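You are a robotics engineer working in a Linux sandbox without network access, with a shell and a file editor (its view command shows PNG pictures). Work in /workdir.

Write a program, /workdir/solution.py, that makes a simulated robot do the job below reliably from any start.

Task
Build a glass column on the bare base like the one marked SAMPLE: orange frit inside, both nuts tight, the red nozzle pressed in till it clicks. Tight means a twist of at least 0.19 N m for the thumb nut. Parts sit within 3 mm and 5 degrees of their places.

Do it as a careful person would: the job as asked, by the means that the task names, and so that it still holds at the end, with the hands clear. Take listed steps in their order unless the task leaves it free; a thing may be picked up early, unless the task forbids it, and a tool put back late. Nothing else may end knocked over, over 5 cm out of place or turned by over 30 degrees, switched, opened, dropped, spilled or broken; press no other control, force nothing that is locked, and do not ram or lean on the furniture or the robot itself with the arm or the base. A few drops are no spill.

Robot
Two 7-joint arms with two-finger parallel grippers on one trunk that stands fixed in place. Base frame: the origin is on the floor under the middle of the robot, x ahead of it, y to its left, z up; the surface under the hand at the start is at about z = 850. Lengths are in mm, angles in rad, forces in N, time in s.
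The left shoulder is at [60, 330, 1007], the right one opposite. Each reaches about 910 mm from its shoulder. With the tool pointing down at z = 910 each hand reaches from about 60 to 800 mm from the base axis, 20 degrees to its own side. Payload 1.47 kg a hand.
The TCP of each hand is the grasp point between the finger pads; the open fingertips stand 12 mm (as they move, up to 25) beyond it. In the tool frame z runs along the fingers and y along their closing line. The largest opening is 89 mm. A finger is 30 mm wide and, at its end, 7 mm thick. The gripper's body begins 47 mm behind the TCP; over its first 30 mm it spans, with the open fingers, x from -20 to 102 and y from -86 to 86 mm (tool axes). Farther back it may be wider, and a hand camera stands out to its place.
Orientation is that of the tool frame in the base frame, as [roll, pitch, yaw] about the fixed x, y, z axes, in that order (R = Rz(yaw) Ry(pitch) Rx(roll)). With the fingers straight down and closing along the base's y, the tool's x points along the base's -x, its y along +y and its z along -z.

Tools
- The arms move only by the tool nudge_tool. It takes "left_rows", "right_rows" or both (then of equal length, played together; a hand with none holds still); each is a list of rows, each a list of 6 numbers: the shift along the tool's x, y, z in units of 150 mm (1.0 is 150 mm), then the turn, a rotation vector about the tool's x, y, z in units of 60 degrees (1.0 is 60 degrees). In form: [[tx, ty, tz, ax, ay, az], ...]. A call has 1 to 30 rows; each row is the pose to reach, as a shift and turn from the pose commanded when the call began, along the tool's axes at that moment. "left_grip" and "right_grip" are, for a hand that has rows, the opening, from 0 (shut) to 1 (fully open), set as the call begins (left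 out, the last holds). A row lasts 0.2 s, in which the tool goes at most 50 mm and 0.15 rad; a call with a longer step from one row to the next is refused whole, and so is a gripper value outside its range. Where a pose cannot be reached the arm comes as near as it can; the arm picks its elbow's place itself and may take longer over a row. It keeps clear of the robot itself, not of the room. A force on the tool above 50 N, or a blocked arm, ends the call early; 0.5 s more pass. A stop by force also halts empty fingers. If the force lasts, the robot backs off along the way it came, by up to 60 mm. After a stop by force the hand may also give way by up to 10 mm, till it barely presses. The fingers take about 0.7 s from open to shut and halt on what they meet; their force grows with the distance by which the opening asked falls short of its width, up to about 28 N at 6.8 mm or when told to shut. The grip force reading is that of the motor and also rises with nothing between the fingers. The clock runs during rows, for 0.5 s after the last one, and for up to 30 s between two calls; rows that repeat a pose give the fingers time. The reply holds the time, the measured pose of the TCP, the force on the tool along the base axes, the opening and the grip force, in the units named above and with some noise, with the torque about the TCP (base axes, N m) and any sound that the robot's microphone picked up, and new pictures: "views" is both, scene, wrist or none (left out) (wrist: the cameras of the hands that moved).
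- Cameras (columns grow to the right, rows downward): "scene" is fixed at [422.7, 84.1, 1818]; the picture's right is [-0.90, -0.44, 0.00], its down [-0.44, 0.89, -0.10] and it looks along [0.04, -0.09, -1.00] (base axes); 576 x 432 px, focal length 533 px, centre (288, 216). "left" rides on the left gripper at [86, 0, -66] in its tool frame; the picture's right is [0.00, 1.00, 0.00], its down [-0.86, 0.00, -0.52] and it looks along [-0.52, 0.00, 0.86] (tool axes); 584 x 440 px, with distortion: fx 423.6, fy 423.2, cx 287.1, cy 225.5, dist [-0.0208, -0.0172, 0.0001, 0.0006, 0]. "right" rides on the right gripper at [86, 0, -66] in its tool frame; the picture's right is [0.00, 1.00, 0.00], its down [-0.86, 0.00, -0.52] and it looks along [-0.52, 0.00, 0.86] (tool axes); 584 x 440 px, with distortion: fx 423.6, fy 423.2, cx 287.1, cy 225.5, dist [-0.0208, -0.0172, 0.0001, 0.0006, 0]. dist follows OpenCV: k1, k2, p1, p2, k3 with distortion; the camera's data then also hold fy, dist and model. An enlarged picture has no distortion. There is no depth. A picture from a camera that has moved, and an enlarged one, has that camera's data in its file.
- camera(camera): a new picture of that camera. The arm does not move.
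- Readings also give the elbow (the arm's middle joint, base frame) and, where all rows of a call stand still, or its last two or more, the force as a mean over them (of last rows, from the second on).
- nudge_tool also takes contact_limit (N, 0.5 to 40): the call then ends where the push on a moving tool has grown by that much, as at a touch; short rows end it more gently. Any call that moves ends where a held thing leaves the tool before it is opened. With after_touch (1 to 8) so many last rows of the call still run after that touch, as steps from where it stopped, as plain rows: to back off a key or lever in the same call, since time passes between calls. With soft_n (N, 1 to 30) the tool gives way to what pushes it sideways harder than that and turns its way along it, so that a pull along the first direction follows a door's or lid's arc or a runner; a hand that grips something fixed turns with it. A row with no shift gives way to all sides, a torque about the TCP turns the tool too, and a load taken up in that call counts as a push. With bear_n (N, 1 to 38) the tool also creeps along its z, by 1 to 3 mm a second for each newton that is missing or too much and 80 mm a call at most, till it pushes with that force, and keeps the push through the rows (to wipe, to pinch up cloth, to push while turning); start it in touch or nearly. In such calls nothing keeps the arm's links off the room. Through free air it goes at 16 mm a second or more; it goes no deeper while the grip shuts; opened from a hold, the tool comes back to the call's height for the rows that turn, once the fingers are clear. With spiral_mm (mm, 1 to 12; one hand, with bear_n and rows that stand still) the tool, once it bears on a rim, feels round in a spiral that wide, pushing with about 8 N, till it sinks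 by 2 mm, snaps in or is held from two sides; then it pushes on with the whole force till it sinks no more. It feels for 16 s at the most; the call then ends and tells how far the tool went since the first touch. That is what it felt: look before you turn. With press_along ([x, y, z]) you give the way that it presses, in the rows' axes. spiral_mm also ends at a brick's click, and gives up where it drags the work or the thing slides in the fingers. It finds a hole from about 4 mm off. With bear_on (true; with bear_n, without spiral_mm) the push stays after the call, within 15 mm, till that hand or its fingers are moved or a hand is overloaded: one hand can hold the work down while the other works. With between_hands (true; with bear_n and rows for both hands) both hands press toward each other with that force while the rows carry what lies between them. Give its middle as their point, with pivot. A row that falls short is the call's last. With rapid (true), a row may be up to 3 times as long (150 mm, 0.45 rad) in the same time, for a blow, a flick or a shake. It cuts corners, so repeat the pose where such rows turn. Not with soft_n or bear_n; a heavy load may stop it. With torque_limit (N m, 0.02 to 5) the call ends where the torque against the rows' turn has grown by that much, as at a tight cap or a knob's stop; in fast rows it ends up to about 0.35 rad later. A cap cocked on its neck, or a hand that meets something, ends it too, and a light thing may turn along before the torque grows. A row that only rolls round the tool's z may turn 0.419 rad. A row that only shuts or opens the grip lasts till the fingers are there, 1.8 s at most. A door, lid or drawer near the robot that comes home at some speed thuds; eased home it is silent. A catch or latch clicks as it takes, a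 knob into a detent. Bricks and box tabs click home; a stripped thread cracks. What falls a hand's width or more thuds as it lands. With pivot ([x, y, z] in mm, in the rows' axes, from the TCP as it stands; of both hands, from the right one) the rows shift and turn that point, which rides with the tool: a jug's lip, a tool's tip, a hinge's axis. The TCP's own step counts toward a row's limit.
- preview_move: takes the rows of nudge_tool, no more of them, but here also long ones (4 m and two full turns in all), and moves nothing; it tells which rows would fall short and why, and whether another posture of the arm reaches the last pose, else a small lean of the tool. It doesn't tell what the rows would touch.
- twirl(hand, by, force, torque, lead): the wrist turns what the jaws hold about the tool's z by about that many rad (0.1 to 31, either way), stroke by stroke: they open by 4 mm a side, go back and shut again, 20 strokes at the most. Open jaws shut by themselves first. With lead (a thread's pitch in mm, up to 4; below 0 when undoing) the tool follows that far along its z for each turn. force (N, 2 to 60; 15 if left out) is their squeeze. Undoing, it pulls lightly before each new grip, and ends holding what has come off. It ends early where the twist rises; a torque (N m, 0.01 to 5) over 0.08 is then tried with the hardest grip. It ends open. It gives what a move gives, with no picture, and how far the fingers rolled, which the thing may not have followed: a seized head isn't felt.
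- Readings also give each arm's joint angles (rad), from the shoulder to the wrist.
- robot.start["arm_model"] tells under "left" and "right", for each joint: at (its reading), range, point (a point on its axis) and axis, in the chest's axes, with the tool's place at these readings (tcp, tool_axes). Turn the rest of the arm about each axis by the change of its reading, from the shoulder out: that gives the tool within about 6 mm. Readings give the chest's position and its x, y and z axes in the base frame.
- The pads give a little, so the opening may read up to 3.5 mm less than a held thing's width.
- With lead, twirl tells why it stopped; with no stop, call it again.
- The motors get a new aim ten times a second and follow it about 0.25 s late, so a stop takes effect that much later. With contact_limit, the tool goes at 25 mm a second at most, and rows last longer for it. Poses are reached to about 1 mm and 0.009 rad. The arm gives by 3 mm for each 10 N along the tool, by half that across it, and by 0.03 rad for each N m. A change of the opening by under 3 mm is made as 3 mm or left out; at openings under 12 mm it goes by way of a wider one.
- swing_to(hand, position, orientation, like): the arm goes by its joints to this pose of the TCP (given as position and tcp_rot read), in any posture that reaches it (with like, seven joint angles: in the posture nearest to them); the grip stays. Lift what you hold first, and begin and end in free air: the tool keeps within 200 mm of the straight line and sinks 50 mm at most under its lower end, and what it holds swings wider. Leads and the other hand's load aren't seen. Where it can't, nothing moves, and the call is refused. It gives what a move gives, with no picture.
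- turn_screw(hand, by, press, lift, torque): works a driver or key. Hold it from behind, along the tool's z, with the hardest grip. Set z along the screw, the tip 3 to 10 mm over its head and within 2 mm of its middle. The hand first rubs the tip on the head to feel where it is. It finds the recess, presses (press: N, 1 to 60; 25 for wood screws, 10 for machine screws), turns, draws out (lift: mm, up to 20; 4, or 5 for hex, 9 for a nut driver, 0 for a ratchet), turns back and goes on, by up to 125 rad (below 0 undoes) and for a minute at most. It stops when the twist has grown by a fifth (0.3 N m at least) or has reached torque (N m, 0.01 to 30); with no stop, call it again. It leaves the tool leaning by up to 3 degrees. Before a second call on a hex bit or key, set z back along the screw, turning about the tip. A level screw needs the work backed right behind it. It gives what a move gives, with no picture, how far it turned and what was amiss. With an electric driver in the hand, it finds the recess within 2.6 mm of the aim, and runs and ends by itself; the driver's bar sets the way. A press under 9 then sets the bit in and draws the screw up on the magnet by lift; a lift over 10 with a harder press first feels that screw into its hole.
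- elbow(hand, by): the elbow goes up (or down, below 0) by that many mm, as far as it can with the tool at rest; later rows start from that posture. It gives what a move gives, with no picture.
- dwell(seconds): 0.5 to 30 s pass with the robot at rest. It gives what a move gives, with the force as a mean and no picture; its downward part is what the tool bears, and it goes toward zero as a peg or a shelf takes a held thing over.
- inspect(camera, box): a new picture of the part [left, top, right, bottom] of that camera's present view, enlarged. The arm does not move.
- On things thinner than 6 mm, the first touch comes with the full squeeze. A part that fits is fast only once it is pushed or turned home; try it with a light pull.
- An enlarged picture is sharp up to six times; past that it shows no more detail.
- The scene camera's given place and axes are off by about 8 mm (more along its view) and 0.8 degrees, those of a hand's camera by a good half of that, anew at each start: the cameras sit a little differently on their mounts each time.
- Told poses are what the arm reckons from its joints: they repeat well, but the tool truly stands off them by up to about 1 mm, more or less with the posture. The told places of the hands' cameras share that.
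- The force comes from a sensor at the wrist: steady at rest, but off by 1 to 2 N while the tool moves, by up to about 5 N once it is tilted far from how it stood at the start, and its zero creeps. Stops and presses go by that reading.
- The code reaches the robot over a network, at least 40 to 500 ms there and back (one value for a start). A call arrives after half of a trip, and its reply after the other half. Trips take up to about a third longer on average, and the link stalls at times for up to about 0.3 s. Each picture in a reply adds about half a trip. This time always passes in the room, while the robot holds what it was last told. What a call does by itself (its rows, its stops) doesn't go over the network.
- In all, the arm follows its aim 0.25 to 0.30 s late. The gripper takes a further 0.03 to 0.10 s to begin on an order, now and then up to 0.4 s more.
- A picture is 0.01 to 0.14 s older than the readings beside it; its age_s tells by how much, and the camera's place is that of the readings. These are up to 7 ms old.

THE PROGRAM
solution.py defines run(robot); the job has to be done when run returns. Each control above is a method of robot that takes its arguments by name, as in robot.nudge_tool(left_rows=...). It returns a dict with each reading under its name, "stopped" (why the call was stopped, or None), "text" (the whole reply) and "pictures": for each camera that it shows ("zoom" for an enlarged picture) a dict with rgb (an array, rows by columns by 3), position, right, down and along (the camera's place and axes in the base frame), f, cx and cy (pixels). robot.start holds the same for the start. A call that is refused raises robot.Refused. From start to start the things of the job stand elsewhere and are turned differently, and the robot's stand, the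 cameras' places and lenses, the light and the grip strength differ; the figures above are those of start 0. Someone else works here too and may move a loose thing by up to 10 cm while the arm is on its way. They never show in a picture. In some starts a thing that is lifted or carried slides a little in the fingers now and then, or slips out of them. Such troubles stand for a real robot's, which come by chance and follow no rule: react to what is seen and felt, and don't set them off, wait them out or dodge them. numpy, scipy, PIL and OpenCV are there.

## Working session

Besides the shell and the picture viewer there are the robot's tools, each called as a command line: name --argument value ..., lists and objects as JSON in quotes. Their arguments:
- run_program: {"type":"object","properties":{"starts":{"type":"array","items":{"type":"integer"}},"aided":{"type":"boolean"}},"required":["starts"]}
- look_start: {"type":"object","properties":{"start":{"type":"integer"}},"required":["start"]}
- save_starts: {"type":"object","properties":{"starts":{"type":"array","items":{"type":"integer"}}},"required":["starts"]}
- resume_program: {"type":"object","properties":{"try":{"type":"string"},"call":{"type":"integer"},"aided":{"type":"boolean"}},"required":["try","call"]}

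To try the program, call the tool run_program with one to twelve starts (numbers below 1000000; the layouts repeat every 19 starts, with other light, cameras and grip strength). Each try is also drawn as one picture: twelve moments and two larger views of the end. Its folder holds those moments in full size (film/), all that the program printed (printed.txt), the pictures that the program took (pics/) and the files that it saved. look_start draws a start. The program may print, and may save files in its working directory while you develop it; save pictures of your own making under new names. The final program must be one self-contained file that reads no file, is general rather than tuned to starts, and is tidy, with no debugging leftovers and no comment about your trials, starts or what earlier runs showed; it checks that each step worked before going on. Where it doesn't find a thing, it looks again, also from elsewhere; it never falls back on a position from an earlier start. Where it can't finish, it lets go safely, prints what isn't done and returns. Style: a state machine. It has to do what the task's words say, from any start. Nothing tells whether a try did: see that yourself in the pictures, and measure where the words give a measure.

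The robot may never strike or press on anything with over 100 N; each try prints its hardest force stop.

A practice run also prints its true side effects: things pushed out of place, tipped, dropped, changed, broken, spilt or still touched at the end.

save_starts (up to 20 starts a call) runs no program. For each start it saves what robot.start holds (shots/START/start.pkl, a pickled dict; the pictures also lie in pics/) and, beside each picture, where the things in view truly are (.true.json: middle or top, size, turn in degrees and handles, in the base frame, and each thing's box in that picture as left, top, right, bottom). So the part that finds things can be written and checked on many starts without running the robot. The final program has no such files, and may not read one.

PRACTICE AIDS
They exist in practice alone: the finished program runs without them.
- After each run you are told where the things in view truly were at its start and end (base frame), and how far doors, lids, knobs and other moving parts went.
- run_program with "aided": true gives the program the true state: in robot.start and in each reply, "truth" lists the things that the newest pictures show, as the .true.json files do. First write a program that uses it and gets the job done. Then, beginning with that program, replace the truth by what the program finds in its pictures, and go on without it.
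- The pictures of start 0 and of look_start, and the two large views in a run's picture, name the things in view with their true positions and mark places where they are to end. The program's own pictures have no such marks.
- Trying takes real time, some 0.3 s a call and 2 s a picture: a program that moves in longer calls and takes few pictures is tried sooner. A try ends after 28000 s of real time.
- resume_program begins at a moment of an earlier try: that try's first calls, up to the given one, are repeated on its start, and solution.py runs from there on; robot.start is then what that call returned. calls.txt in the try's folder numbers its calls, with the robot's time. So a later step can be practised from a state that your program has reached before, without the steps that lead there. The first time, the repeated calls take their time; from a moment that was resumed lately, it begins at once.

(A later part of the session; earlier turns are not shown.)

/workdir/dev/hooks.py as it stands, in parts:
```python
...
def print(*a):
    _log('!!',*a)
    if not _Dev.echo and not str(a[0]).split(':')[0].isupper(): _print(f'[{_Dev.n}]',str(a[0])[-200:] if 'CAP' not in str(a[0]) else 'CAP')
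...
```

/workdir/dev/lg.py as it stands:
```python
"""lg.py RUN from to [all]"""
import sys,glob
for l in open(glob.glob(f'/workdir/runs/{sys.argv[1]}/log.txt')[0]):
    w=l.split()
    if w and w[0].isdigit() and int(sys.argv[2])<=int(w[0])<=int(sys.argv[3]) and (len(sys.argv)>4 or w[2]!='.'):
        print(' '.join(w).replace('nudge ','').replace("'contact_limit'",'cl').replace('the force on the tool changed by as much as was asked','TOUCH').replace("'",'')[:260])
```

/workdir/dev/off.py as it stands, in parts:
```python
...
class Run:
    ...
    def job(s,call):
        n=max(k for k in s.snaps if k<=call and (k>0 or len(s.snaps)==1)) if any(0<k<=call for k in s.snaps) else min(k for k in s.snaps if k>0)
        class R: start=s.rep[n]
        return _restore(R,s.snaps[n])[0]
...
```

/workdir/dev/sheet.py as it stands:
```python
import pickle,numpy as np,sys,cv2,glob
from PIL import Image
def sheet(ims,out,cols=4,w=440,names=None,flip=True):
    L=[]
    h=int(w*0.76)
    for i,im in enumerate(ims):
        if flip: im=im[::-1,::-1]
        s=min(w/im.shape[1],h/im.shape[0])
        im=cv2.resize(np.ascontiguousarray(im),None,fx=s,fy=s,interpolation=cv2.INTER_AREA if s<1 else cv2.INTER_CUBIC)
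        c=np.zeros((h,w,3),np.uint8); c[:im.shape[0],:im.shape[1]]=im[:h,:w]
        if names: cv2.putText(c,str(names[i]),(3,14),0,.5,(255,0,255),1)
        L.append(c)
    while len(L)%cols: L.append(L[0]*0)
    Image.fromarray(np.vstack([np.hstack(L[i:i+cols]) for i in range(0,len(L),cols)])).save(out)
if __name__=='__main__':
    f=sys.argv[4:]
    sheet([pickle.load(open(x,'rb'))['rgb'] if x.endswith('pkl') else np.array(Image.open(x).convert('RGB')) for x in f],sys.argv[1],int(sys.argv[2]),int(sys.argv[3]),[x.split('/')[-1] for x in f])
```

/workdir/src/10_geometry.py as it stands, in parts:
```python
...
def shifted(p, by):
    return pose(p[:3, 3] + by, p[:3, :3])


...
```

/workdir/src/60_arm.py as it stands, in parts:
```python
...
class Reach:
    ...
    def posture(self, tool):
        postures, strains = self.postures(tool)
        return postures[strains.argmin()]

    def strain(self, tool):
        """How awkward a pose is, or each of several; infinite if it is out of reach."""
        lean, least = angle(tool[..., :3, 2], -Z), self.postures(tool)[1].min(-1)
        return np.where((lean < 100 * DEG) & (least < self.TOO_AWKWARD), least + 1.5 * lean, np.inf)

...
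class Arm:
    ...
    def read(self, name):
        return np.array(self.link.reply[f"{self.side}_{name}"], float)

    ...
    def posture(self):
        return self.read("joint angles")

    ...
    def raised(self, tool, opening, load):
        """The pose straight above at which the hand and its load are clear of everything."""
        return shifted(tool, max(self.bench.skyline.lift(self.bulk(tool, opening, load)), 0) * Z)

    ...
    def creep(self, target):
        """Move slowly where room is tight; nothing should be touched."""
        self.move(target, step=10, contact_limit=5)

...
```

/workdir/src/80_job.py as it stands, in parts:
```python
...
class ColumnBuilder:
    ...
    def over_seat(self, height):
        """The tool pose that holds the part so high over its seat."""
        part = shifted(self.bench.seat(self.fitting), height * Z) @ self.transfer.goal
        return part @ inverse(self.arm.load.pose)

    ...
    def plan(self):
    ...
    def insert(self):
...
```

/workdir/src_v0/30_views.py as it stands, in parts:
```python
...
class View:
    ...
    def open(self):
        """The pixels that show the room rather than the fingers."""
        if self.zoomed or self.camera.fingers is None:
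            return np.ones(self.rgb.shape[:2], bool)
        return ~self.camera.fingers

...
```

View /workdir/v/a.png

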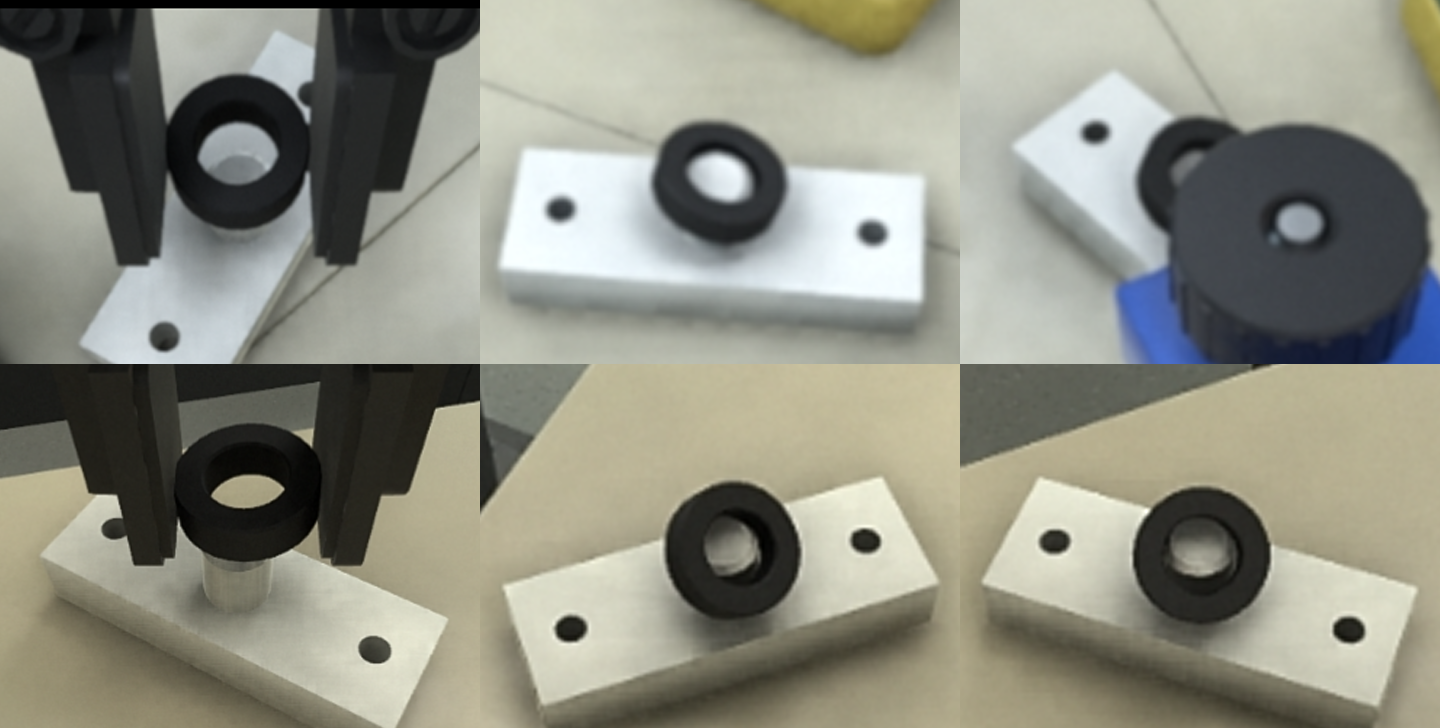

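```bash
cd /workdir; ls runs | tail -30 | tr '\n' ' '; for r in runs/02[67]*; do echo "== $r"; awk '/hand seal ring/{buf=$0"\n";n=0;on=1;next} on&&n<7{buf=buf $0 "\n";n++} /check seal ring/&&on{print buf $0; exit}' $r/log.txt | sed 's/  */ /g; s/nudge //; s/contact_limit/cl/; s/the force on the tool changed by as much as was asked/TOUCH/' | cut -c1-170; done
```

```text
016_start3 017_start3 018_start3 019_start3 020_start3 021_start7 022_start3 023_start3 023_start9 024_start1 024_start4 024_start6 024_start7 025_start1 025_start12 025_start13 025_start14 025_start17 025_start3 025_start4 025_start6 025_start7 025_start9 026_start1 027_start1 027_start12 028_start1 028_start12 028_start6 028_start7 == runs/026_start1
== runs/027_start1
== runs/027_start12awk: fatal: cannot open file `runs/026_start1/log.txt' for reading: No such file or directory
```

```bash
cd /workdir; for r in runs/027* runs/025_start{1,4,6,7,12,13} runs/028_start12; do echo "== $r"; n=$(grep -n 'check seal ring' $r/log.txt | head -1 | cut -d: -f1); [ -n "$n" ] && head -$n $r/log.txt | awk '/hand seal ring/{buf=$0"\n";n=0;on=1;next} on&&n<7{buf=buf $0 "\n";n++} END{print buf $0}' | sed 's/  */ /g; s/nudge //; s/contact_limit/cl/; s/the force on the tool changed by as much as was asked/TOUCH/' | cut -c1-150; done
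```

```text
== runs/027_start1
== runs/027_start12
== runs/025_start1
 92 242 hand seal ring [-13.3 -0.1 22.1] moved [ 0. -0. 0.] pitch -0.2 s 0.69 err [ 1.5 -1.3 -0.1] ttilt 2
 92 242 base 3 base [ 626. -186.8 856.8] tilt 0.0 s 0.58 yaw -90.4 err [ 2. -0.8 -0.2] ttilt 0
 93 244 . r 1 {'cl': 5} p [615.4, -185.6, 927.4] F [0.3, 0.2, -1.2] Mz -0.03 w 25.3 2.6 
 94 245 . r 1 {'cl': 5} p [616.5, -186.0, 927.7] F [0.1, 0.2, -1.1] Mz -0.02 w 25.3 2.2 
 95 246 . r 1 {'cl': 5} p [615.8, -186.4, 927.6] F [0.2, 0.1, -1.5] Mz -0.01 w 25.3 2.4 
 96 247 . r 1 {'cl': 5} p [615.8, -185.5, 927.7] F [0.4, 0.2, -1.3] Mz -0.03 w 25.3 1.9 
 97 249 . r 7 {'cl': 3.0} p [615.8, -185.5, 918.5] F [0.5, 0.1, -1.1] Mz -0.03 w 24.9 2.3 
 98 252 . r 8 {'cl': 4} p [616.1, -185.8, 908.6] F [0.6, 0.1, -0.8] Mz -0.02 w 26.0 4.4 row 8 (right hand): TOUCH 
106 267 check seal ring [ 626.3 -187.3 881.9] tilt 0.0 s 0.65 off [ 0.4 0.9 -1.9] err [ 2.3 -1.3 -2.1] ttilt 0
== runs/025_start4
 95 226 hand seal ring [-16.4 0.3 26. ] moved [0.4 0. 0.4] pitch 0.3 s 0.70 err [ 1.9 -0.6 -2.7] ttilt 1
 95 226 base 3 base [412.1 56.2 857.3] tilt 0.0 s 0.55 yaw -91.6 err [ 1.1 -0.8 0.3] ttilt 0
 96 228 . r 1 {'cl': 5} p [401.7, 57.1, 932.5] F [0.6, 0.3, -1.5] Mz -0.04 w 25.3 0.9 
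 97 230 . r 6 {'cl': 3.0} p [401.6, 57.0, 923.9] F [0.4, 0.5, -1.5] Mz -0.04 w 25.3 1.7 row 6 (right hand): the held thing left the tool 
 98 232 . r 7 {'cl': 4} p [401.9, 57.2, 918.8] F [0.7, 0.1, -1.2] Mz -0.02 w 26.0 2.9 row 6 (right hand): TOUCH 
 99 233 . r 1 {'right_grip': 0.36} p [401.9, 57.3, 919.0] F [0.6, 0.1, -1.2] Mz -0.01 w 31.7 0.0 
100 235 . r 4 {'cl': 5} p [401.8, 56.3, 954.3] F [0.3, 0.1, -1.2] Mz -0.01 w 31.7 0.1 
101 238 . r 9 p [401.1, 57.3, 1053.5] F [0.4, 0.4, -1.7] Mz -0.05 w 31.7 0.1 
106 246 check seal ring [412. 56.5 884.9] tilt 0.0 s 0.60 off [-0.4 -0.8 0. ] err [ 1. -0.5 0.9] ttilt 0
== runs/025_start6
== runs/025_start7
128 359 hand seal ring [-17. 0.1 26. ] moved [0.1 0. 0.1] pitch 0.5 s 0.73 err [ 0. -0.5 -8.8] ttilt 1
128 359 base 3 base [ 624.8 -104.7 854.8] tilt 0.0 s 0.46 yaw -81.8 err [-0.2 0.3 -2.2] ttilt 0
129 361 . r 1 {'cl': 5} p [616.5, -104.8, 932.4] F [0.3, 0.2, 0.2] Mz -0.01 w 26.0 2.4 
130 362 . r 1 {'cl': 5} p [616.4, -105.1, 932.3] F [0.2, 0.2, 0.1] Mz -0.01 w 26.0 3.0 
131 363 . r 1 {'cl': 5} p [616.4, -104.9, 932.5] F [0.0, 0.1, 0.0] Mz -0.01 w 26.0 3.4 
132 365 . r 6 {'cl': 3.0} p [615.5, -104.8, 923.7] F [0.2, 0.1, 0.1] Mz -0.01 w 26.0 2.8 
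133 368 . r 8 {'cl': 4} p [615.8, -105.3, 918.7] F [0.5, 0.1, 0.4] Mz -0.01 w 26.0 2.4 row 7 (right hand): TOUCH 
134 369 . r 1 {'right_grip': 0.36} p [615.9, -104.4, 918.7] F [0.1, -0.3, 0.0] Mz 0.02 w 31.5 0.2 
141 382 check seal ring [ 625.4 -104.2 890.2] tilt 0.0 s 0.43 off [-0.4 0.9 7.9] err [ 1.4 0.8 -3.8] ttilt 13
== runs/025_start12
== runs/025_start13
 93 235 hand seal ring [-17.3 -0.4 26.1] moved [ 0. -0. 0.] pitch 0.1 s 0.70 err [ 0.3 0.9 -5.4] ttilt 1
 93 235 base 3 base [ 603.8 -222.7 856.5] tilt 0.0 s 0.66 yaw -60.4 err [-0.2 1.3 -0.5] ttilt 0
 94 237 . r 1 {'cl': 5} p [596.4, -229.0, 932.8] F [-0.6, 0.3, 0.0] Mz -0.05 w 25.2 2.5 
 95 238 . r 1 {'cl': 5} p [595.4, -228.2, 932.8] F [-0.2, 0.3, 0.3] Mz -0.03 w 25.2 2.3 
 96 239 . r 1 {'cl': 5} p [597.2, -228.7, 933.7] F [0.0, 0.3, 0.1] Mz -0.03 w 25.2 2.5 
 97 240 . r 1 {'cl': 5} p [595.2, -228.0, 932.6] F [-0.2, 0.5, 0.2] Mz -0.05 w 25.2 2.4 
 98 242 . r 6 {'cl': 3.0} p [596.8, -228.5, 924.6] F [-0.1, 0.1, 0.4] Mz -0.01 w 25.2 2.3 
 99 244 . r 8 {'cl': 4} p [596.7, -228.0, 913.5] F [-0.4, 0.2, 0.2] Mz -0.03 w 25.8 4.0 
107 258 check seal ring [ 603.9 -223.4 884.2] tilt 0.0 s 0.63 off [-0.2 0.5 0.8] err [-0.1 0.6 0.2] ttilt 0
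== runs/028_start12
 71 149 hand seal ring [-0.4 -0. 22.2] moved [0. 0. 0.] pitch 0.2 s 0.58 err [ 0.2 0.7 -0.2] ttilt 1
 71 149 part outlet block [ 431.7 -309.4 866. ] tilt 0.0 s 0.54 raw 0.54 err [-0.3 0.6 -0. ] ttilt 0
 72 150 . r 1 {'cl': 5} p [431.7, -310.5, 912.0] F [-0.1, -0.2, -0.4] Mz 0.0 w 26.0 1.4 
 73 152 . r 7 {'cl': 3.0} p [431.8, -310.9, 902.3] F [-0.2, -0.2, -0.4] Mz 0.01 w 26.4 2.3 
 74 155 . r 9 {'cl': 4} p [432.5, -310.6, 891.3] F [-0.1, -0.3, 0.2] Mz 0.0 w 26.4 2.3 row 9 (right hand): TOUCH 
 75 156 . r 1 {'right_grip': 0.47} p [432.5, -310.6, 891.3] F [-0.1, -0.2, -0.2] Mz -0.01 w 42.0 0.0 
 76 158 . r 4 {'cl': 5} p [432.5, -310.4, 926.9] F [-0.2, -0.3, -0.4] Mz -0.01 w 42.4 0.0 
 77 161 . r 11 p [432.2, -310.1, 1048.1] F [-0.2, -0.4, -0.4] Mz 0.0 w 42.0 0.0 
 82 168 check seal ring [ 432.4 -309.4 870.7] tilt 0.0 s 0.67 off [ 0. -0.2 0.7] err [0.4 1.6 0.7] ttilt 0
```

```bash
cd /workdir; python3 dev/lg.py 028_start12 380 700 | cut -c1-200 | head -60; cat src/35_find.py
```

```text
409 964 base 2 base [ 443.1 -182.1 856.4] tilt 0.0 s 0.50 yaw -73.8 err [ 0.1 -0.1 -0.6] ttilt 0
479 1095 base 2 base [ 443.3 -182.4 856.4] tilt 0.0 s 0.49 yaw -74.5 err [ 0.3 0.6 -0.6] ttilt 0
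496 1118 base 2 base [ 443.3 -182.3 856. ] tilt 0.0 s 0.49 yaw -74.3 err [ 0.3 0.7 -1. ] ttilt 0
496 1118 PLAN 7
496 1118 plan left nozzle direct pitch 90 [-12. 0. 20.]
496 1118 PICK 7
503 1130 part nozzle [643. 78.9 857. ] tilt 90.0 s 0.57 raw 0.57 err [ 2. -0.1 0. ] ttilt 90
505 1140 part nozzle [642.8 79. 857. ] tilt 90.0 s 0.60 raw 0.60 err [ 1.8 -0. 0. ] ttilt 90
513 1152 hand nozzle [-11.8 0.1 20.2] moved [0.1 0.1 0.1] pitch 0.1 s 0.53 err [1.7 0.5 0. ] ttilt 90
513 1152 PLAN 7
513 1152 plan left nozzle direct pitch 90 [-11.8 0.1 20.2]
513 1152 INSERT 7
517 1163 !! INSERT: the left hand fell short of a pose
517 1163 RECOVER 7
518 1164 hand nozzle [-12.1 0.1 19.9] moved [-0.4 -0. -0.4] pitch 0.5 s 0.60 err [ 1.2 -0.4 1.3] ttilt 4
518 1164 PLAN 7
518 1164 plan left nozzle direct pitch 89 [-12.1 0.1 19.9]
518 1164 INSERT 7
522 1172 !! INSERT: the left hand fell short of a pose
522 1172 RECOVER 7
523 1173 hand nozzle [-12.1 0.2 19.8] moved [-0. 0.1 -0. ] pitch 0.1 s 0.59 err [ 2.3 -0.3 2. ] ttilt 4
523 1173 PLAN 7
523 1173 plan left nozzle direct pitch 89 [-12.1 0.2 19.8]
523 1173 INSERT 7
524 1174 !! INSERT: the left hand fell short of a pose
524 1174 RECOVER 7
525 1175 hand nozzle [-12.2 0.3 19.8] moved [-0. 0. -0.] pitch -0.1 s 0.58 err [1.8 0.1 1.9] ttilt 4
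525 1175 PLAN 7
525 1175 plan left nozzle direct pitch 89 [-12.2 0.3 19.8]
525 1175 INSERT 7
526 1177 !! INSERT: the left hand fell short of a pose
526 1177 RECOVER 7
527 1178 hand nozzle [-12.2 0.3 19.8] moved [-0. 0. -0.] pitch -0.1 s 0.61 err [1.8 0.1 1.8] ttilt 4
527 1178 PLAN 7
527 1178 plan left nozzle direct pitch 89 [-12.2 0.3 19.8]
527 1178 INSERT 7
528 1179 !! INSERT: the left hand fell short of a pose
528 1179 RECOVER 7
529 1180 hand nozzle [-12.2 0.3 19.8] moved [-0. 0. -0.] pitch -0.1 s 0.57 err [1.8 0.1 1.8] ttilt 4
529 1180 PLAN 7
529 1180 plan left nozzle direct pitch 90 [-12.2 0.3 19.8]
529 1180 INSERT 7
530 1181 !! INSERT: the left hand fell short of a pose
530 1181 RECOVER 7
531 1182 hand nozzle [-12.2 0.3 19.8] moved [-0. -0. 0.] pitch -0.0 s 0.58 err [1.8 0.1 1.8] ttilt 4
531 1182 PLAN 7
531 1182 plan left nozzle direct pitch 90 [-12.2 0.3 19.8]
531 1182 INSERT 7
532 1184 !! INSERT: the left hand fell short of a pose
532 1184 RECOVER 7
533 1185 hand nozzle [-12.3 0.3 19.8] moved [-0. 0. -0.] pitch -0.1 s 0.59 err [1.8 0.1 1.8] ttilt 4
533 1185 PLAN 7
533 1185 plan left nozzle direct pitch 90 [-12.3 0.3 19.8]
533 1185 INSERT 7
534 1186 !! INSERT: the left hand fell short of a pose
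534 1186 RECOVER 7
535 1187 hand nozzle [-12.3 0.3 19.8] moved [-0. 0. -0.] pitch -0.1 s 0.58 err [1.8 0.1 1.8] ttilt 4
535 1187 PLAN 7
535 1187 plan left nozzle direct pitch 90 [-12.3 0.3 19.8]
535 1187 INSERT 7


# ---------------------------------------------------------------------------
# Finding things in pictures taken from several sides.
# ---------------------------------------------------------------------------

class Grid:
    """Square cells over all that the hands can reach; x runs down the rows, y along them."""

    LOW, SIZE = np.array([100.0, -650.0]), np.array([900, 1300])

    def __init__(self, step):
        self.step = step
        self.shape = tuple(int(n) for n in self.SIZE / step)
        self.first = self.LOW + step / 2

    def cells(self, points):
        return (points[..., :2] - self.first) / self.step

    def point(self, cell, level):
        return np.r_[self.first + self.step * np.asarray(cell), level]

    def gather(self, views, images, levels):
        """For each level and cell, the sum over the views of what the images show there."""
        total = np.zeros((len(levels), *self.shape), np.float32)
        rows, columns = np.ogrid[:self.shape[0], :self.shape[1]]
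        for view, image in zip(views, images):
            image = np.float32(image & view.clear)
            for layer, level in zip(total, levels):
                warp = view.lens @ inverse(view.pose)[:3] @ [
                    [0, self.step, self.first[0]], [self.step, 0, self.first[1]],
                    [0, 0, level], [0, 0, 1]]
                ahead = warp[2, 0] * columns > -warp[2, 1] * rows - warp[2, 2]
                layer += ahead * cv2.warpPerspective(image, warp, self.shape[::-1],
                                                     flags=cv2.INTER_LINEAR | cv2.WARP_INVERSE_MAP)
        return total


def views_of(kind, middle, views, most=6):
    """The nearest views that show the whole of a thing at that place."""
    radius = 15 if kind is TUBE else 0.8 * kind.solid.radius
    outline = middle + radius * np.array([0 * X, X, -X, Y, -Y])
    shares = [view.shows(view.project(outline)).mean() for view in views]
    least = 1 if shares.count(1) >= 3 else 0.5
    return sorted([view for view, share in zip(views, shares) if share >= least],
                  key=lambda view: view.pixel_mm(middle))[:most]


def colour_spots(kind, views, bench_level):
    """Places where the views agree on a patch of the kind's colour and size, the best first."""
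    grid, glass = Grid(2.5), kind is TUBE
    levels = bench_level + (np.arange(6, 84, 9) if glass else np.arange(3, 48, 4))
    masks = [view.mask(kind.colour) for view in views]
    voters = [mask | view.mask("bench") if glass else view.clear
              for view, mask in zip(views, masks)]
    votes = grid.gather(views, masks, levels) / (grid.gather(views, voters, levels) + 1)
    size = (5 if glass else 0.35 * kind.solid.radius) / grid.step
    plan = votes.mean(0) if glass else (votes ** 2).max(0)
    contrast = blur(plan, size) - blur(plan, 2.5 * size)
    peaks = np.argwhere((contrast == ndimage.maximum_filter(contrast, int(3 * size) + 2))
                        & (contrast > 0.05))
    spots, reach = [], int(2.5 * size)
    for i, j in sorted(peaks, key=lambda peak: -contrast[tuple(peak)]):
        column = votes[:, max(i - reach, 0):i + reach + 1, max(j - reach, 0):j + reach + 1]
        level = np.average(levels, weights=(column ** 3).sum((1, 2)) ** 3 + 1e-9)
        spots.append(grid.point((i, j), level))
    return spots


def colour_patch(kind, middle, view):
    """The pixels of the kind's colour round a place, and which of them are not cut off."""
    radius = (kind.solid.radius + 8) / view.pixel_mm(middle)
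    centre = view.project(middle)
    corner = np.maximum(centre - radius, 0).astype(int)
    window = tuple(slice(low, low + int(2 * radius) + 2) for low in corner[::-1])
    mask = ndimage.binary_opening(view.mask(kind.colour)[window])
    labels = ndimage.label(mask)[0][mask]
    pixels = np.argwhere(mask)[:, ::-1] + corner
    apart = length(pixels - centre)
    near = np.bincount(labels[apart < 0.6 * radius], minlength=labels.max(initial=0) + 1)
    keep = (near[labels] > max(0.2 * near.max(), 15)) & (apart < radius)
    whole = (apart < radius - 1.5) & ndimage.binary_erosion(view.clear[window], iterations=2)[mask]
    return pixels[keep], whole[keep]


def outline_planes(kind, middle, view):
    """Planes of sight that graze the kind's colour patch, with their weights."""
    ways = np.array([heading(a)[:2] for a in np.arange(20) * np.pi / 10])
    pixels, whole = colour_patch(kind, middle, view)
    if not len(pixels):
        return np.zeros((len(ways), 3)), np.zeros(len(ways))
    outmost = np.argmax(pixels @ ways.T, axis=0)
    return (view.planes(pixels[outmost] + 0.3 * ways, ways) @ view.pose[:3, :3].T,
            1.0 * whole[outmost])


def attitudes(kind):
    """Rotations that sample the ways in which the kind may lie."""
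    if kind.round:
        return [turn(yaw * DEG * Z) @ turn(tilt * DEG * Y)
                for tilt in range(0, 91 if kind.reversible else 181, 45)
                for yaw in range(0, 360 if tilt % 180 else 1, 45)]
    leans = [roll * DEG * X for roll in range(0, 360, 45)] + [side * 90 * DEG * Y for side in (-1, 1)]
    return [turn(yaw * DEG * Z) @ turn(lean) for lean in leans for yaw in range(0, 180, 45)]


def squaring(place):
    """The least turn that sets one of the pose's axes plumb."""
    axis = place[:3, np.argmax(abs(place[2, :3]))]
    return swing(axis * np.sign(axis[2]), Z)


def outline_fits(kind, middle, views):
    """Poses at which the kind's outline matches its colour patches, with their mean miss in mm."""
    planes, weights = zip(*[outline_planes(kind, middle, view) for view in views])
    offsets = np.concatenate([p @ view.pose[:3, 3] for p, view in zip(planes, views)])
    planes, weights = np.vstack(planes), np.concatenate(weights)
    fits = []
    for rotation in attitudes(kind) if weights.mean() > 0.3 else ():
        place = pose(middle, rotation)
        firmness = leeway(10, 10, 0.002 if length(squaring(place)) < DEG else 0.15, 0.3)
        for slack in np.geomspace(10, 1.5, 9):
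            corners = apply(place, kind.solid.corners)
            touching = corners[np.argmax(corners @ planes.T, axis=0)]
            miss = (touching * planes).sum(1) - offsets
            trust = weights / (1 + (miss / slack) ** 2) ** 2 / len(views)
            slope = np.c_[planes, np.cross(touching - place[:3, 3], planes)]
            place = nudged(place, -np.linalg.solve(slope.T * trust @ slope + firmness,
                                                   slope.T @ (trust * miss)))
        fits.append((place, np.average(np.minimum(abs(miss), 4), weights=weights)))
    distinct = []
    for place, miss in sorted(fits, key=lambda fit: fit[1]):
        if miss < 3.3 and not any(alike(kind, place, other) for other, _ in distinct):
            distinct.append((place, miss))
    return distinct


def alike(kind, a, b):
    """Whether two poses put the kind in about the same attitude."""
    along = a[:3, 2] @ b[:3, 2]
    return ((abs(along) if kind.reversible else along) > np.cos(8 * DEG)
            and (kind.round or abs(a[:3, 0] @ b[:3, 0]) > np.cos(8 * DEG)))


def refit(kind, guess, views, span=2.5, rise=1.5):
    """The thing near a guessed pose; one that stands nearly square is taken to stand square."""
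    place, score = fit_edges(kind.solid, guess, views, leeway(5, rise, 0.1, 0.1), span)
    if length(squaring(place)) < (8 if kind.round else 4) * DEG:
        square = nudged(place, np.r_[0, 0, 0, squaring(place)])
        place, score = fit_edges(kind.solid, square, views, leeway(5, rise, 1e-4, 0.1), 1.0)
    return Thing(kind, place, score)


def recognise(kind, middle, views, hover):
    """The thing that best explains the views of a place.

    hover(kind, pose) tells how far a thing would be from resting on anything.
    """
    views = views_of(kind, middle, views)
    best = Thing(kind, pose(middle))
    if len(views) < 2:
        return best
    fits = outline_fits(kind, middle, views)
    if kind.round:
        fits.append((pose(middle), 0.0 if kind is TUBE else 1.0))
    shifts = lattice(*[np.arange(-6, 6.1, 1.5)] * 2, [0])
    guesses = []
    for place, miss in fits:
        if abs(hover(kind, place)) > 2:
            place = shifted(place, -hover(kind, place) * Z)
        place, score = scan_edges(kind.solid, place, views, shifts)
        guesses.append((score - 0.04 * miss, miss, place))
    for _, miss, guess in sorted(guesses, key=lambda guess: -guess[0])[:4]:
        thing = refit(kind, guess, views)
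        thing.score -= (0.04 * miss + 0.01 * thing.tilt + 0.05 * length(squaring(thing.pose))
                        + 0.04 * max(abs(hover(kind, thing.pose)) - 2.5, 0))
        best = max(best, thing, key=lambda thing: thing.score)
    return best


def find_slabs(kind, views, bench_level):
    """Plates of that kind lying on the bench, told by their rims: the rest may be covered."""
    grid, half = Grid(2.5), kind.solid.pieces[0].half
    top = [bench_level + 1.5 * half[2]]
    votes = (grid.gather(views, [view.mask(kind.colour) for view in views], top)[0]
             / (grid.gather(views, [view.clear for view in views], top)[0] + 0.5))
    offsets = grid.step * lattice(*[np.arange(-55, 56)] * 2, [0])
    rotations, scores = [turn(yaw * DEG * Z) for yaw in range(0, 180, 3)], []
    for rotation in rotations:
        depth = (half - abs(offsets @ rotation))[:, :2].min(1).reshape(111, 111)
        rim, beyond = abs(depth - 5) < 5, abs(depth + 6) < 5
        scores.append(cv2.filter2D(votes, -1, rim / rim.sum() - beyond / beyond.sum()))
    best, turned = np.max(scores, axis=0), np.argmax(scores, axis=0)
    slabs = []
    for cell in np.argwhere((best == ndimage.maximum_filter(best, 45)) & (best > 0.25)):
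        guess = pose(grid.point(cell, bench_level + half[2]), rotations[turned[tuple(cell)]])
        slabs.append(refit(kind, guess, views_of(kind, guess[:3, 3], views), 4))
    return slabs
```

```bash
cd /workdir; python3 dev/lg.py 028_start12 496 524 a | cut -c1-200 | head -50;  python3 dev/lg.py 028_start12 541 600 a | cut -c1-200 | head -40; cat > /tmp/a.py <<'E'
exec(open('/workdir/dev/off.py').read())
np.set_printoptions(precision=2)
R=Run('028_start12')
for c in range(513,525):
    print(c,R.calls[c][0],R.rep[c]['left_joint angles'],R.rep[c]['left_position'],R.calls[c][1].get('like') and np.array(R.calls[c][1].get('like')))
j=R.job(513); j.plan(); a=j.arm=j.transfer.arm
T=j.over_seat(23); print(T, a.reach.strain(T), a.reach.posture(T))
for s in (-1,1):
    U=shifted(T,45*s*T[:3,1]); print(a.reach.strain(U),a.reach.posture(U), a.raised(U,14,a.load)[2,3])
print(a.reach.limits)
E
python3 /tmp/a.py
```

```text
496 1118 . r 1 {views: wrist} p [451.9, -167.9, 1091.8] F [0.0, -0.9, -0.7] Mz 0.0 w 88.8 0.1
496 1118 base 2 base [ 443.3 -182.3 856. ] tilt 0.0 s 0.49 yaw -74.3 err [ 0.3 0.7 -1. ] ttilt 0
496 1118 PLAN 7
496 1118 plan left nozzle direct pitch 90 [-12. 0. 20.]
496 1118 PICK 7
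497 1122 . swing r 0 p [397.4, -420.4, 1131.8] F [-0.1, -1.1, -0.6] Mz -0.01 w 88.8 0.1
498 1123 . swing r 0 p [220.1, -549.7, 1151.7] F [0.3, -1.1, -0.6] Mz 0.0 w 88.8 0.1
499 1125 . swing l 0 p [429.7, 517.9, 1134.3] F [0.4, 0.1, 0.1] Mz 0.01 w 88.8 0.0
500 1126 . swing l 0 p [608.7, 344.8, 1117.0] F [0.8, 0.3, 0.8] Mz 0.02 w 88.8 0.1
501 1128 . swing l 0 p [654.4, 74.7, 1118.2] F [0.1, 0.3, 1.1] Mz 0.02 w 88.8 0.0
502 1130 . l 4 {left_grip: 0.31} p [655.0, 74.8, 1118.7] F [0.5, 0.7, 0.6] Mz 0.0 w 27.6 0.0
503 1130 . l 1 {views: wrist} p [654.9, 74.8, 1118.8] F [0.3, 0.6, 0.7] Mz 0.0 w 27.6 0.1
503 1130 part nozzle [643. 78.9 857. ] tilt 90.0 s 0.57 raw 0.57 err [ 2. -0.1 0. ] ttilt 90
504 1140 . l 21 {cl: 5} p [653.5, 77.1, 910.8] F [0.8, 0.7, 0.5] Mz 0.02 w 27.6 0.0
505 1140 . l 1 {views: wrist} p [653.5, 77.1, 911.3] F [0.6, 0.7, 0.8] Mz 0.02 w 27.6 0.1
505 1140 part nozzle [642.8 79. 857. ] tilt 90.0 s 0.60 raw 0.60 err [ 1.8 -0. 0. ] ttilt 90
506 1142 . l 2 {cl: 5} p [653.5, 76.5, 892.2] F [0.6, 0.9, 0.7] Mz 0.01 w 27.6 0.0
507 1143 . l 1 {cl: 5} p [652.5, 76.2, 892.1] F [0.7, 0.6, 0.8] Mz 0.01 w 27.6 0.0
508 1144 . l 1 {cl: 5} p [653.3, 76.5, 892.0] F [0.5, 0.6, 0.9] Mz 0.01 w 27.6 0.1
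509 1145 . l 1 {cl: 5} p [652.9, 77.5, 892.5] F [0.5, 0.5, 0.4] Mz 0.01 w 27.6 0.1
510 1148 . l 11 {cl: 3.0} p [652.7, 76.6, 876.6] F [0.6, 0.6, 0.6] Mz 0.01 w 27.6 0.0
511 1149 . l 4 {left_grip: 0.08} p [652.7, 76.5, 876.6] F [0.7, 0.4, 0.7] Mz 0.01 w 13.6 16.6
512 1151 . l 4 {cl: 5} p [652.3, 76.5, 911.4] F [0.7, 0.3, 0.4] Mz 0.01 w 13.6 16.8
513 1152 . l 1 {views: wrist} p [652.3, 76.5, 911.5] F [0.7, 0.6, 0.3] Mz 0.01 w 13.6 17.8
513 1152 hand nozzle [-11.8 0.1 20.2] moved [0.1 0.1 0.1] pitch 0.1 s 0.53 err [1.7 0.5 0. ] ttilt 90
513 1152 PLAN 7
513 1152 plan left nozzle direct pitch 90 [-11.8 0.1 20.2]
513 1152 INSERT 7
514 1156 . l 12 p [653.3, 76.9, 1052.4] F [0.5, 0.4, 0.8] Mz 0.01 w 13.6 17.3
515 1158 . l 9 p [536.7, -20.5, 1075.5] F [0.0, 0.4, 0.2] Mz 0.0 w 13.6 17.5
516 1159 . swing l 0 p [539.4, -21.3, 1058.6] F [0.1, 0.2, 0.6] Mz 0.01 w 13.6 17.8
517 1163 . l 13 p [412.2, -144.2, 1084.3] F [-0.1, -0.2, 0.4] Mz 0.05 w 13.6 17.3 { as far as the arm can: row 13 (row 13: the arm would meet the other arm; short by 15.0 mm and 0.087 rad)}
517 1163 !! INSERT: the left hand fell short of a pose
517 1163 RECOVER 7
518 1164 . l 1 {views: wrist} p [412.4, -143.9, 1084.5] F [-0.1, -0.2, 0.3] Mz 0.05 w 13.6 16.8
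518 1164 hand nozzle [-12.1 0.1 19.9] moved [-0.4 -0. -0.4] pitch 0.5 s 0.60 err [ 1.2 -0.4 1.3] ttilt 4
518 1164 PLAN 7
518 1164 plan left nozzle direct pitch 89 [-12.1 0.1 19.9]
518 1164 INSERT 7
519 1167 . l 8 p [422.5, -136.5, 1084.4] F [0.1, -0.4, 0.6] Mz 0.11 w 13.6 17.4
520 1169 . swing l 0 p [423.5, -137.8, 1083.2] F [-0.2, -0.1, 0.4] Mz 0.07 w 13.6 17.0
521 1170 . l 1 {views: wrist} p [423.5, -137.8, 1083.3] F [0.2, -0.3, 0.5] Mz 0.09 w 13.6 16.8
522 1172 . l 7 p [411.5, -187.3, 1093.2] F [0.1, -0.1, 0.4] Mz 0.07 w 13.6 17.0 { as far as the arm can: row 5 (row 5: the arm would meet the other arm; short by 12.0 mm and 0.017 rad)}
522 1172 !! INSERT: the left hand fell short of a pose
522 1172 RECOVER 7
523 1173 . l 1 {views: wrist} p [411.6, -186.9, 1093.2] F [0.0, -0.2, 0.4] Mz 0.07 w 13.6 17.4
523 1173 hand nozzle [-12.1 0.2 19.8] moved [-0. 0.1 -0. ] pitch 0.1 s 0.59 err [ 2.3 -0.3 2. ] ttilt 4
523 1173 PLAN 7
523 1173 plan left nozzle direct pitch 89 [-12.1 0.2 19.8]
523 1173 INSERT 7
541 1194 . l 1 {views: wrist} p [410.4, -186.5, 1092.3] F [0.0, -0.3, 0.3] Mz 0.1 w 13.6 17.1
541 1194 hand nozzle [-12.3 0.3 19.8] moved [-0. 0. -0.] pitch -0.1 s 0.58 err [1.8 0.1 1.7] ttilt 4
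541 1194 PLAN 7
541 1194 plan left nozzle direct pitch 90 [-12.3 0.3 19.8]
541 1194 INSERT 7
542 1195 . l 7 p [410.5, -186.5, 1092.3] F [-0.1, -0.2, 0.4] Mz 0.07 w 13.6 17.3 { as far as the arm can: row 2 (row 2: the arm would meet the other arm; short by 9.0 mm and 0.087 rad)}
542 1195 !! INSERT: the left hand fell short of a pose
542 1195 FINISH 7
543 1198 . l 12 p [436.7, -45.1, 1096.7] F [-0.2, 0.2, 0.5] Mz 0.0 w 13.6 17.1
544 1200 . swing l 0 p [437.8, -45.4, 1058.1] F [-0.1, 0.5, 0.4] Mz 0.0 w 13.6 16.9
545 1204 . l 9 p [430.6, -35.7, 1076.2] F [0.5, 0.5, 0.4] Mz 0.01 w 13.6 17.3
546 1205 . swing l 0 p [430.3, -35.6, 1053.3] F [0.4, 0.8, 0.4] Mz 0.01 w 13.6 16.8
547 1206 . l 1 {views: wrist} p [430.3, -35.9, 1053.2] F [0.4, 0.6, 0.5] Mz 0.01 w 13.6 17.2
547 1206 hand nozzle [-13.2 0.4 18.7] moved [-0.9 0.1 -1.1] pitch 0.8 s 0.60 err [ 3.6 -1.2 1.4] ttilt 90
548 1213 . l 18 {cl: 5} p [430.2, -36.0, 883.1] F [0.4, 0.4, 0.4] Mz 0.02 w 13.6 16.6
549 1215 . l 8 {cl: 3.0} p [430.3, -36.1, 876.5] F [0.6, 0.2, 0.7] Mz 0.02 w 13.6 17.2 row 7 (left hand): TOUCH
550 1216 . l 1 {left_grip: 0.31} p [430.3, -36.0, 876.4] F [0.6, 0.5, 0.3] Mz 0.02 w 27.6 0.1
551 1218 . l 4 {cl: 5} p [429.9, -35.5, 911.8] F [0.6, 0.6, 0.3] Mz 0.02 w 27.6 0.0
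552 1222 . l 12 p [430.0, -35.5, 1049.1] F [0.6, 0.4, 0.2] Mz 0.0 w 27.6 0.1
553 1222 . l 1 {views: wrist} p [430.0, -35.5, 1048.9] F [0.5, 0.6, 0.3] Mz 0.01 w 27.6 0.1
553 1222 part nozzle [418.3 -28.9 857. ] tilt 90.0 s 0.57 raw 0.57 err [2.3 0.1 0. ] ttilt 90
554 1225 . swing l 0 p [491.3, 235.2, 1103.9] F [0.3, 0.5, 0.4] Mz 0.01 w 27.6 0.0
555 1226 . swing l 0 p [394.1, 454.3, 1138.6] F [0.5, 0.5, 0.3] Mz 0.02 w 27.6 0.0
556 1228 . swing l 0 p [220.2, 549.2, 1151.9] F [0.8, 0.8, 0.2] Mz 0.01 w 27.6 0.1
556 1228 !! Not done: nozzle not fitted.
513 nudge_tool [0.386, 0.661, 0.028, 1.269, -0.023, 1.216, 0.187] [652.3, 76.5, 911.5] None
514 nudge_tool [0.389, 0.705, 0.031, 0.792, -0.023, 1.63, 0.182] [653.3, 76.9, 1052.4] None
515 nudge_tool [1.03, 0.761, -0.225, 0.808, -0.593, 1.894, 0.97] [536.7, -20.5, 1075.5] None
516 swing_to [1.031, 0.745, -0.222, 0.885, -0.593, 1.841, 1.011] [539.4, -21.3, 1058.6] [ 0.97  0.72 -0.1   1.1  -0.64  1.7   1.16]
517 nudge_tool [1.614, 0.686, -0.37, 1.358, -1.173, 1.759, 1.965] [412.2, -144.2, 1084.3] None
518 nudge_tool [1.614, 0.686, -0.37, 1.356, -1.173, 1.759, 1.963] [412.4, -143.9, 1084.5] None
519 nudge_tool [1.649, 0.208, -0.384, 2.037, -1.679, 1.288, 2.253] [422.5, -136.5, 1084.4] None
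520 swing_to [1.124, 0.202, 0.185, 2.033, -1.745, 1.384, 2.243] [423.5, -137.8, 1083.2] [ 1.13  0.3   0.19  2.06 -1.78  1.42  2.36]
521 nudge_tool [1.124, 0.202, 0.185, 2.033, -1.745, 1.384, 2.243] [423.5, -137.8, 1083.3] None
522 nudge_tool [1.161, 0.316, 0.206, 1.892, -1.792, 1.433, 2.157] [411.5, -187.3, 1093.2] None
523 nudge_tool [1.161, 0.314, 0.206, 1.892, -1.791, 1.433, 2.157] [411.6, -186.9, 1093.2] None
524 nudge_tool [1.162, 0.314, 0.208, 1.897, -1.791, 1.436, 2.161] [410.3, -186.5, 1092.3] None
[[   0.      0.51    0.86  425.84]
 [   0.     -0.86    0.51 -192.53]
 [   1.      0.     -0.   1030.32]
 [   0.      0.      0.      1.  ]] 3.4835931907347986 [ 1.48  0.9  -0.19  1.14 -1.29  1.79  2.04]
3.039885247333455 [ 1.55  0.73 -0.23  1.42 -1.26  1.78  2.15] 1080.8052467135408
inf [ 1.52  1.19 -0.51  0.72 -1.04  1.71  1.83] 1088.7288554356867
[[-3.05 -2.02 -3.05 -0.05 -3.05 -1.3  -3.05]
 [ 3.05  2.06  3.05  3.16  3.05  2.6   3.05]]
```

```bash
cd /workdir; ls runs/028_start12 runs/028_start12/film; python3 - <<'E'
import sys; sys.path.insert(0,'/workdir/dev')
from sheet import sheet
import glob, numpy as np
from PIL import Image
F=sorted(glob.glob('/workdir/runs/028_start12/film/*'))
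sheet([np.array(Image.open(f).convert('RGB')) for f in (F[0],F[10])],'/workdir/v/a.png',2,640)
E
```

```text
runs/028_start12:
calls.txt
film
film.png
log.txt
pics
printed.txt
rec.pkl
solution.py

runs/028_start12/film:
00_0s.png
01_32s.png
02_57s.png
03_130s.png
04_189s.png
05_239s.png
06_333s.png
07_411s.png
08_638s.png
09_943s.png
10_1052s.png
11_1228s.png
```

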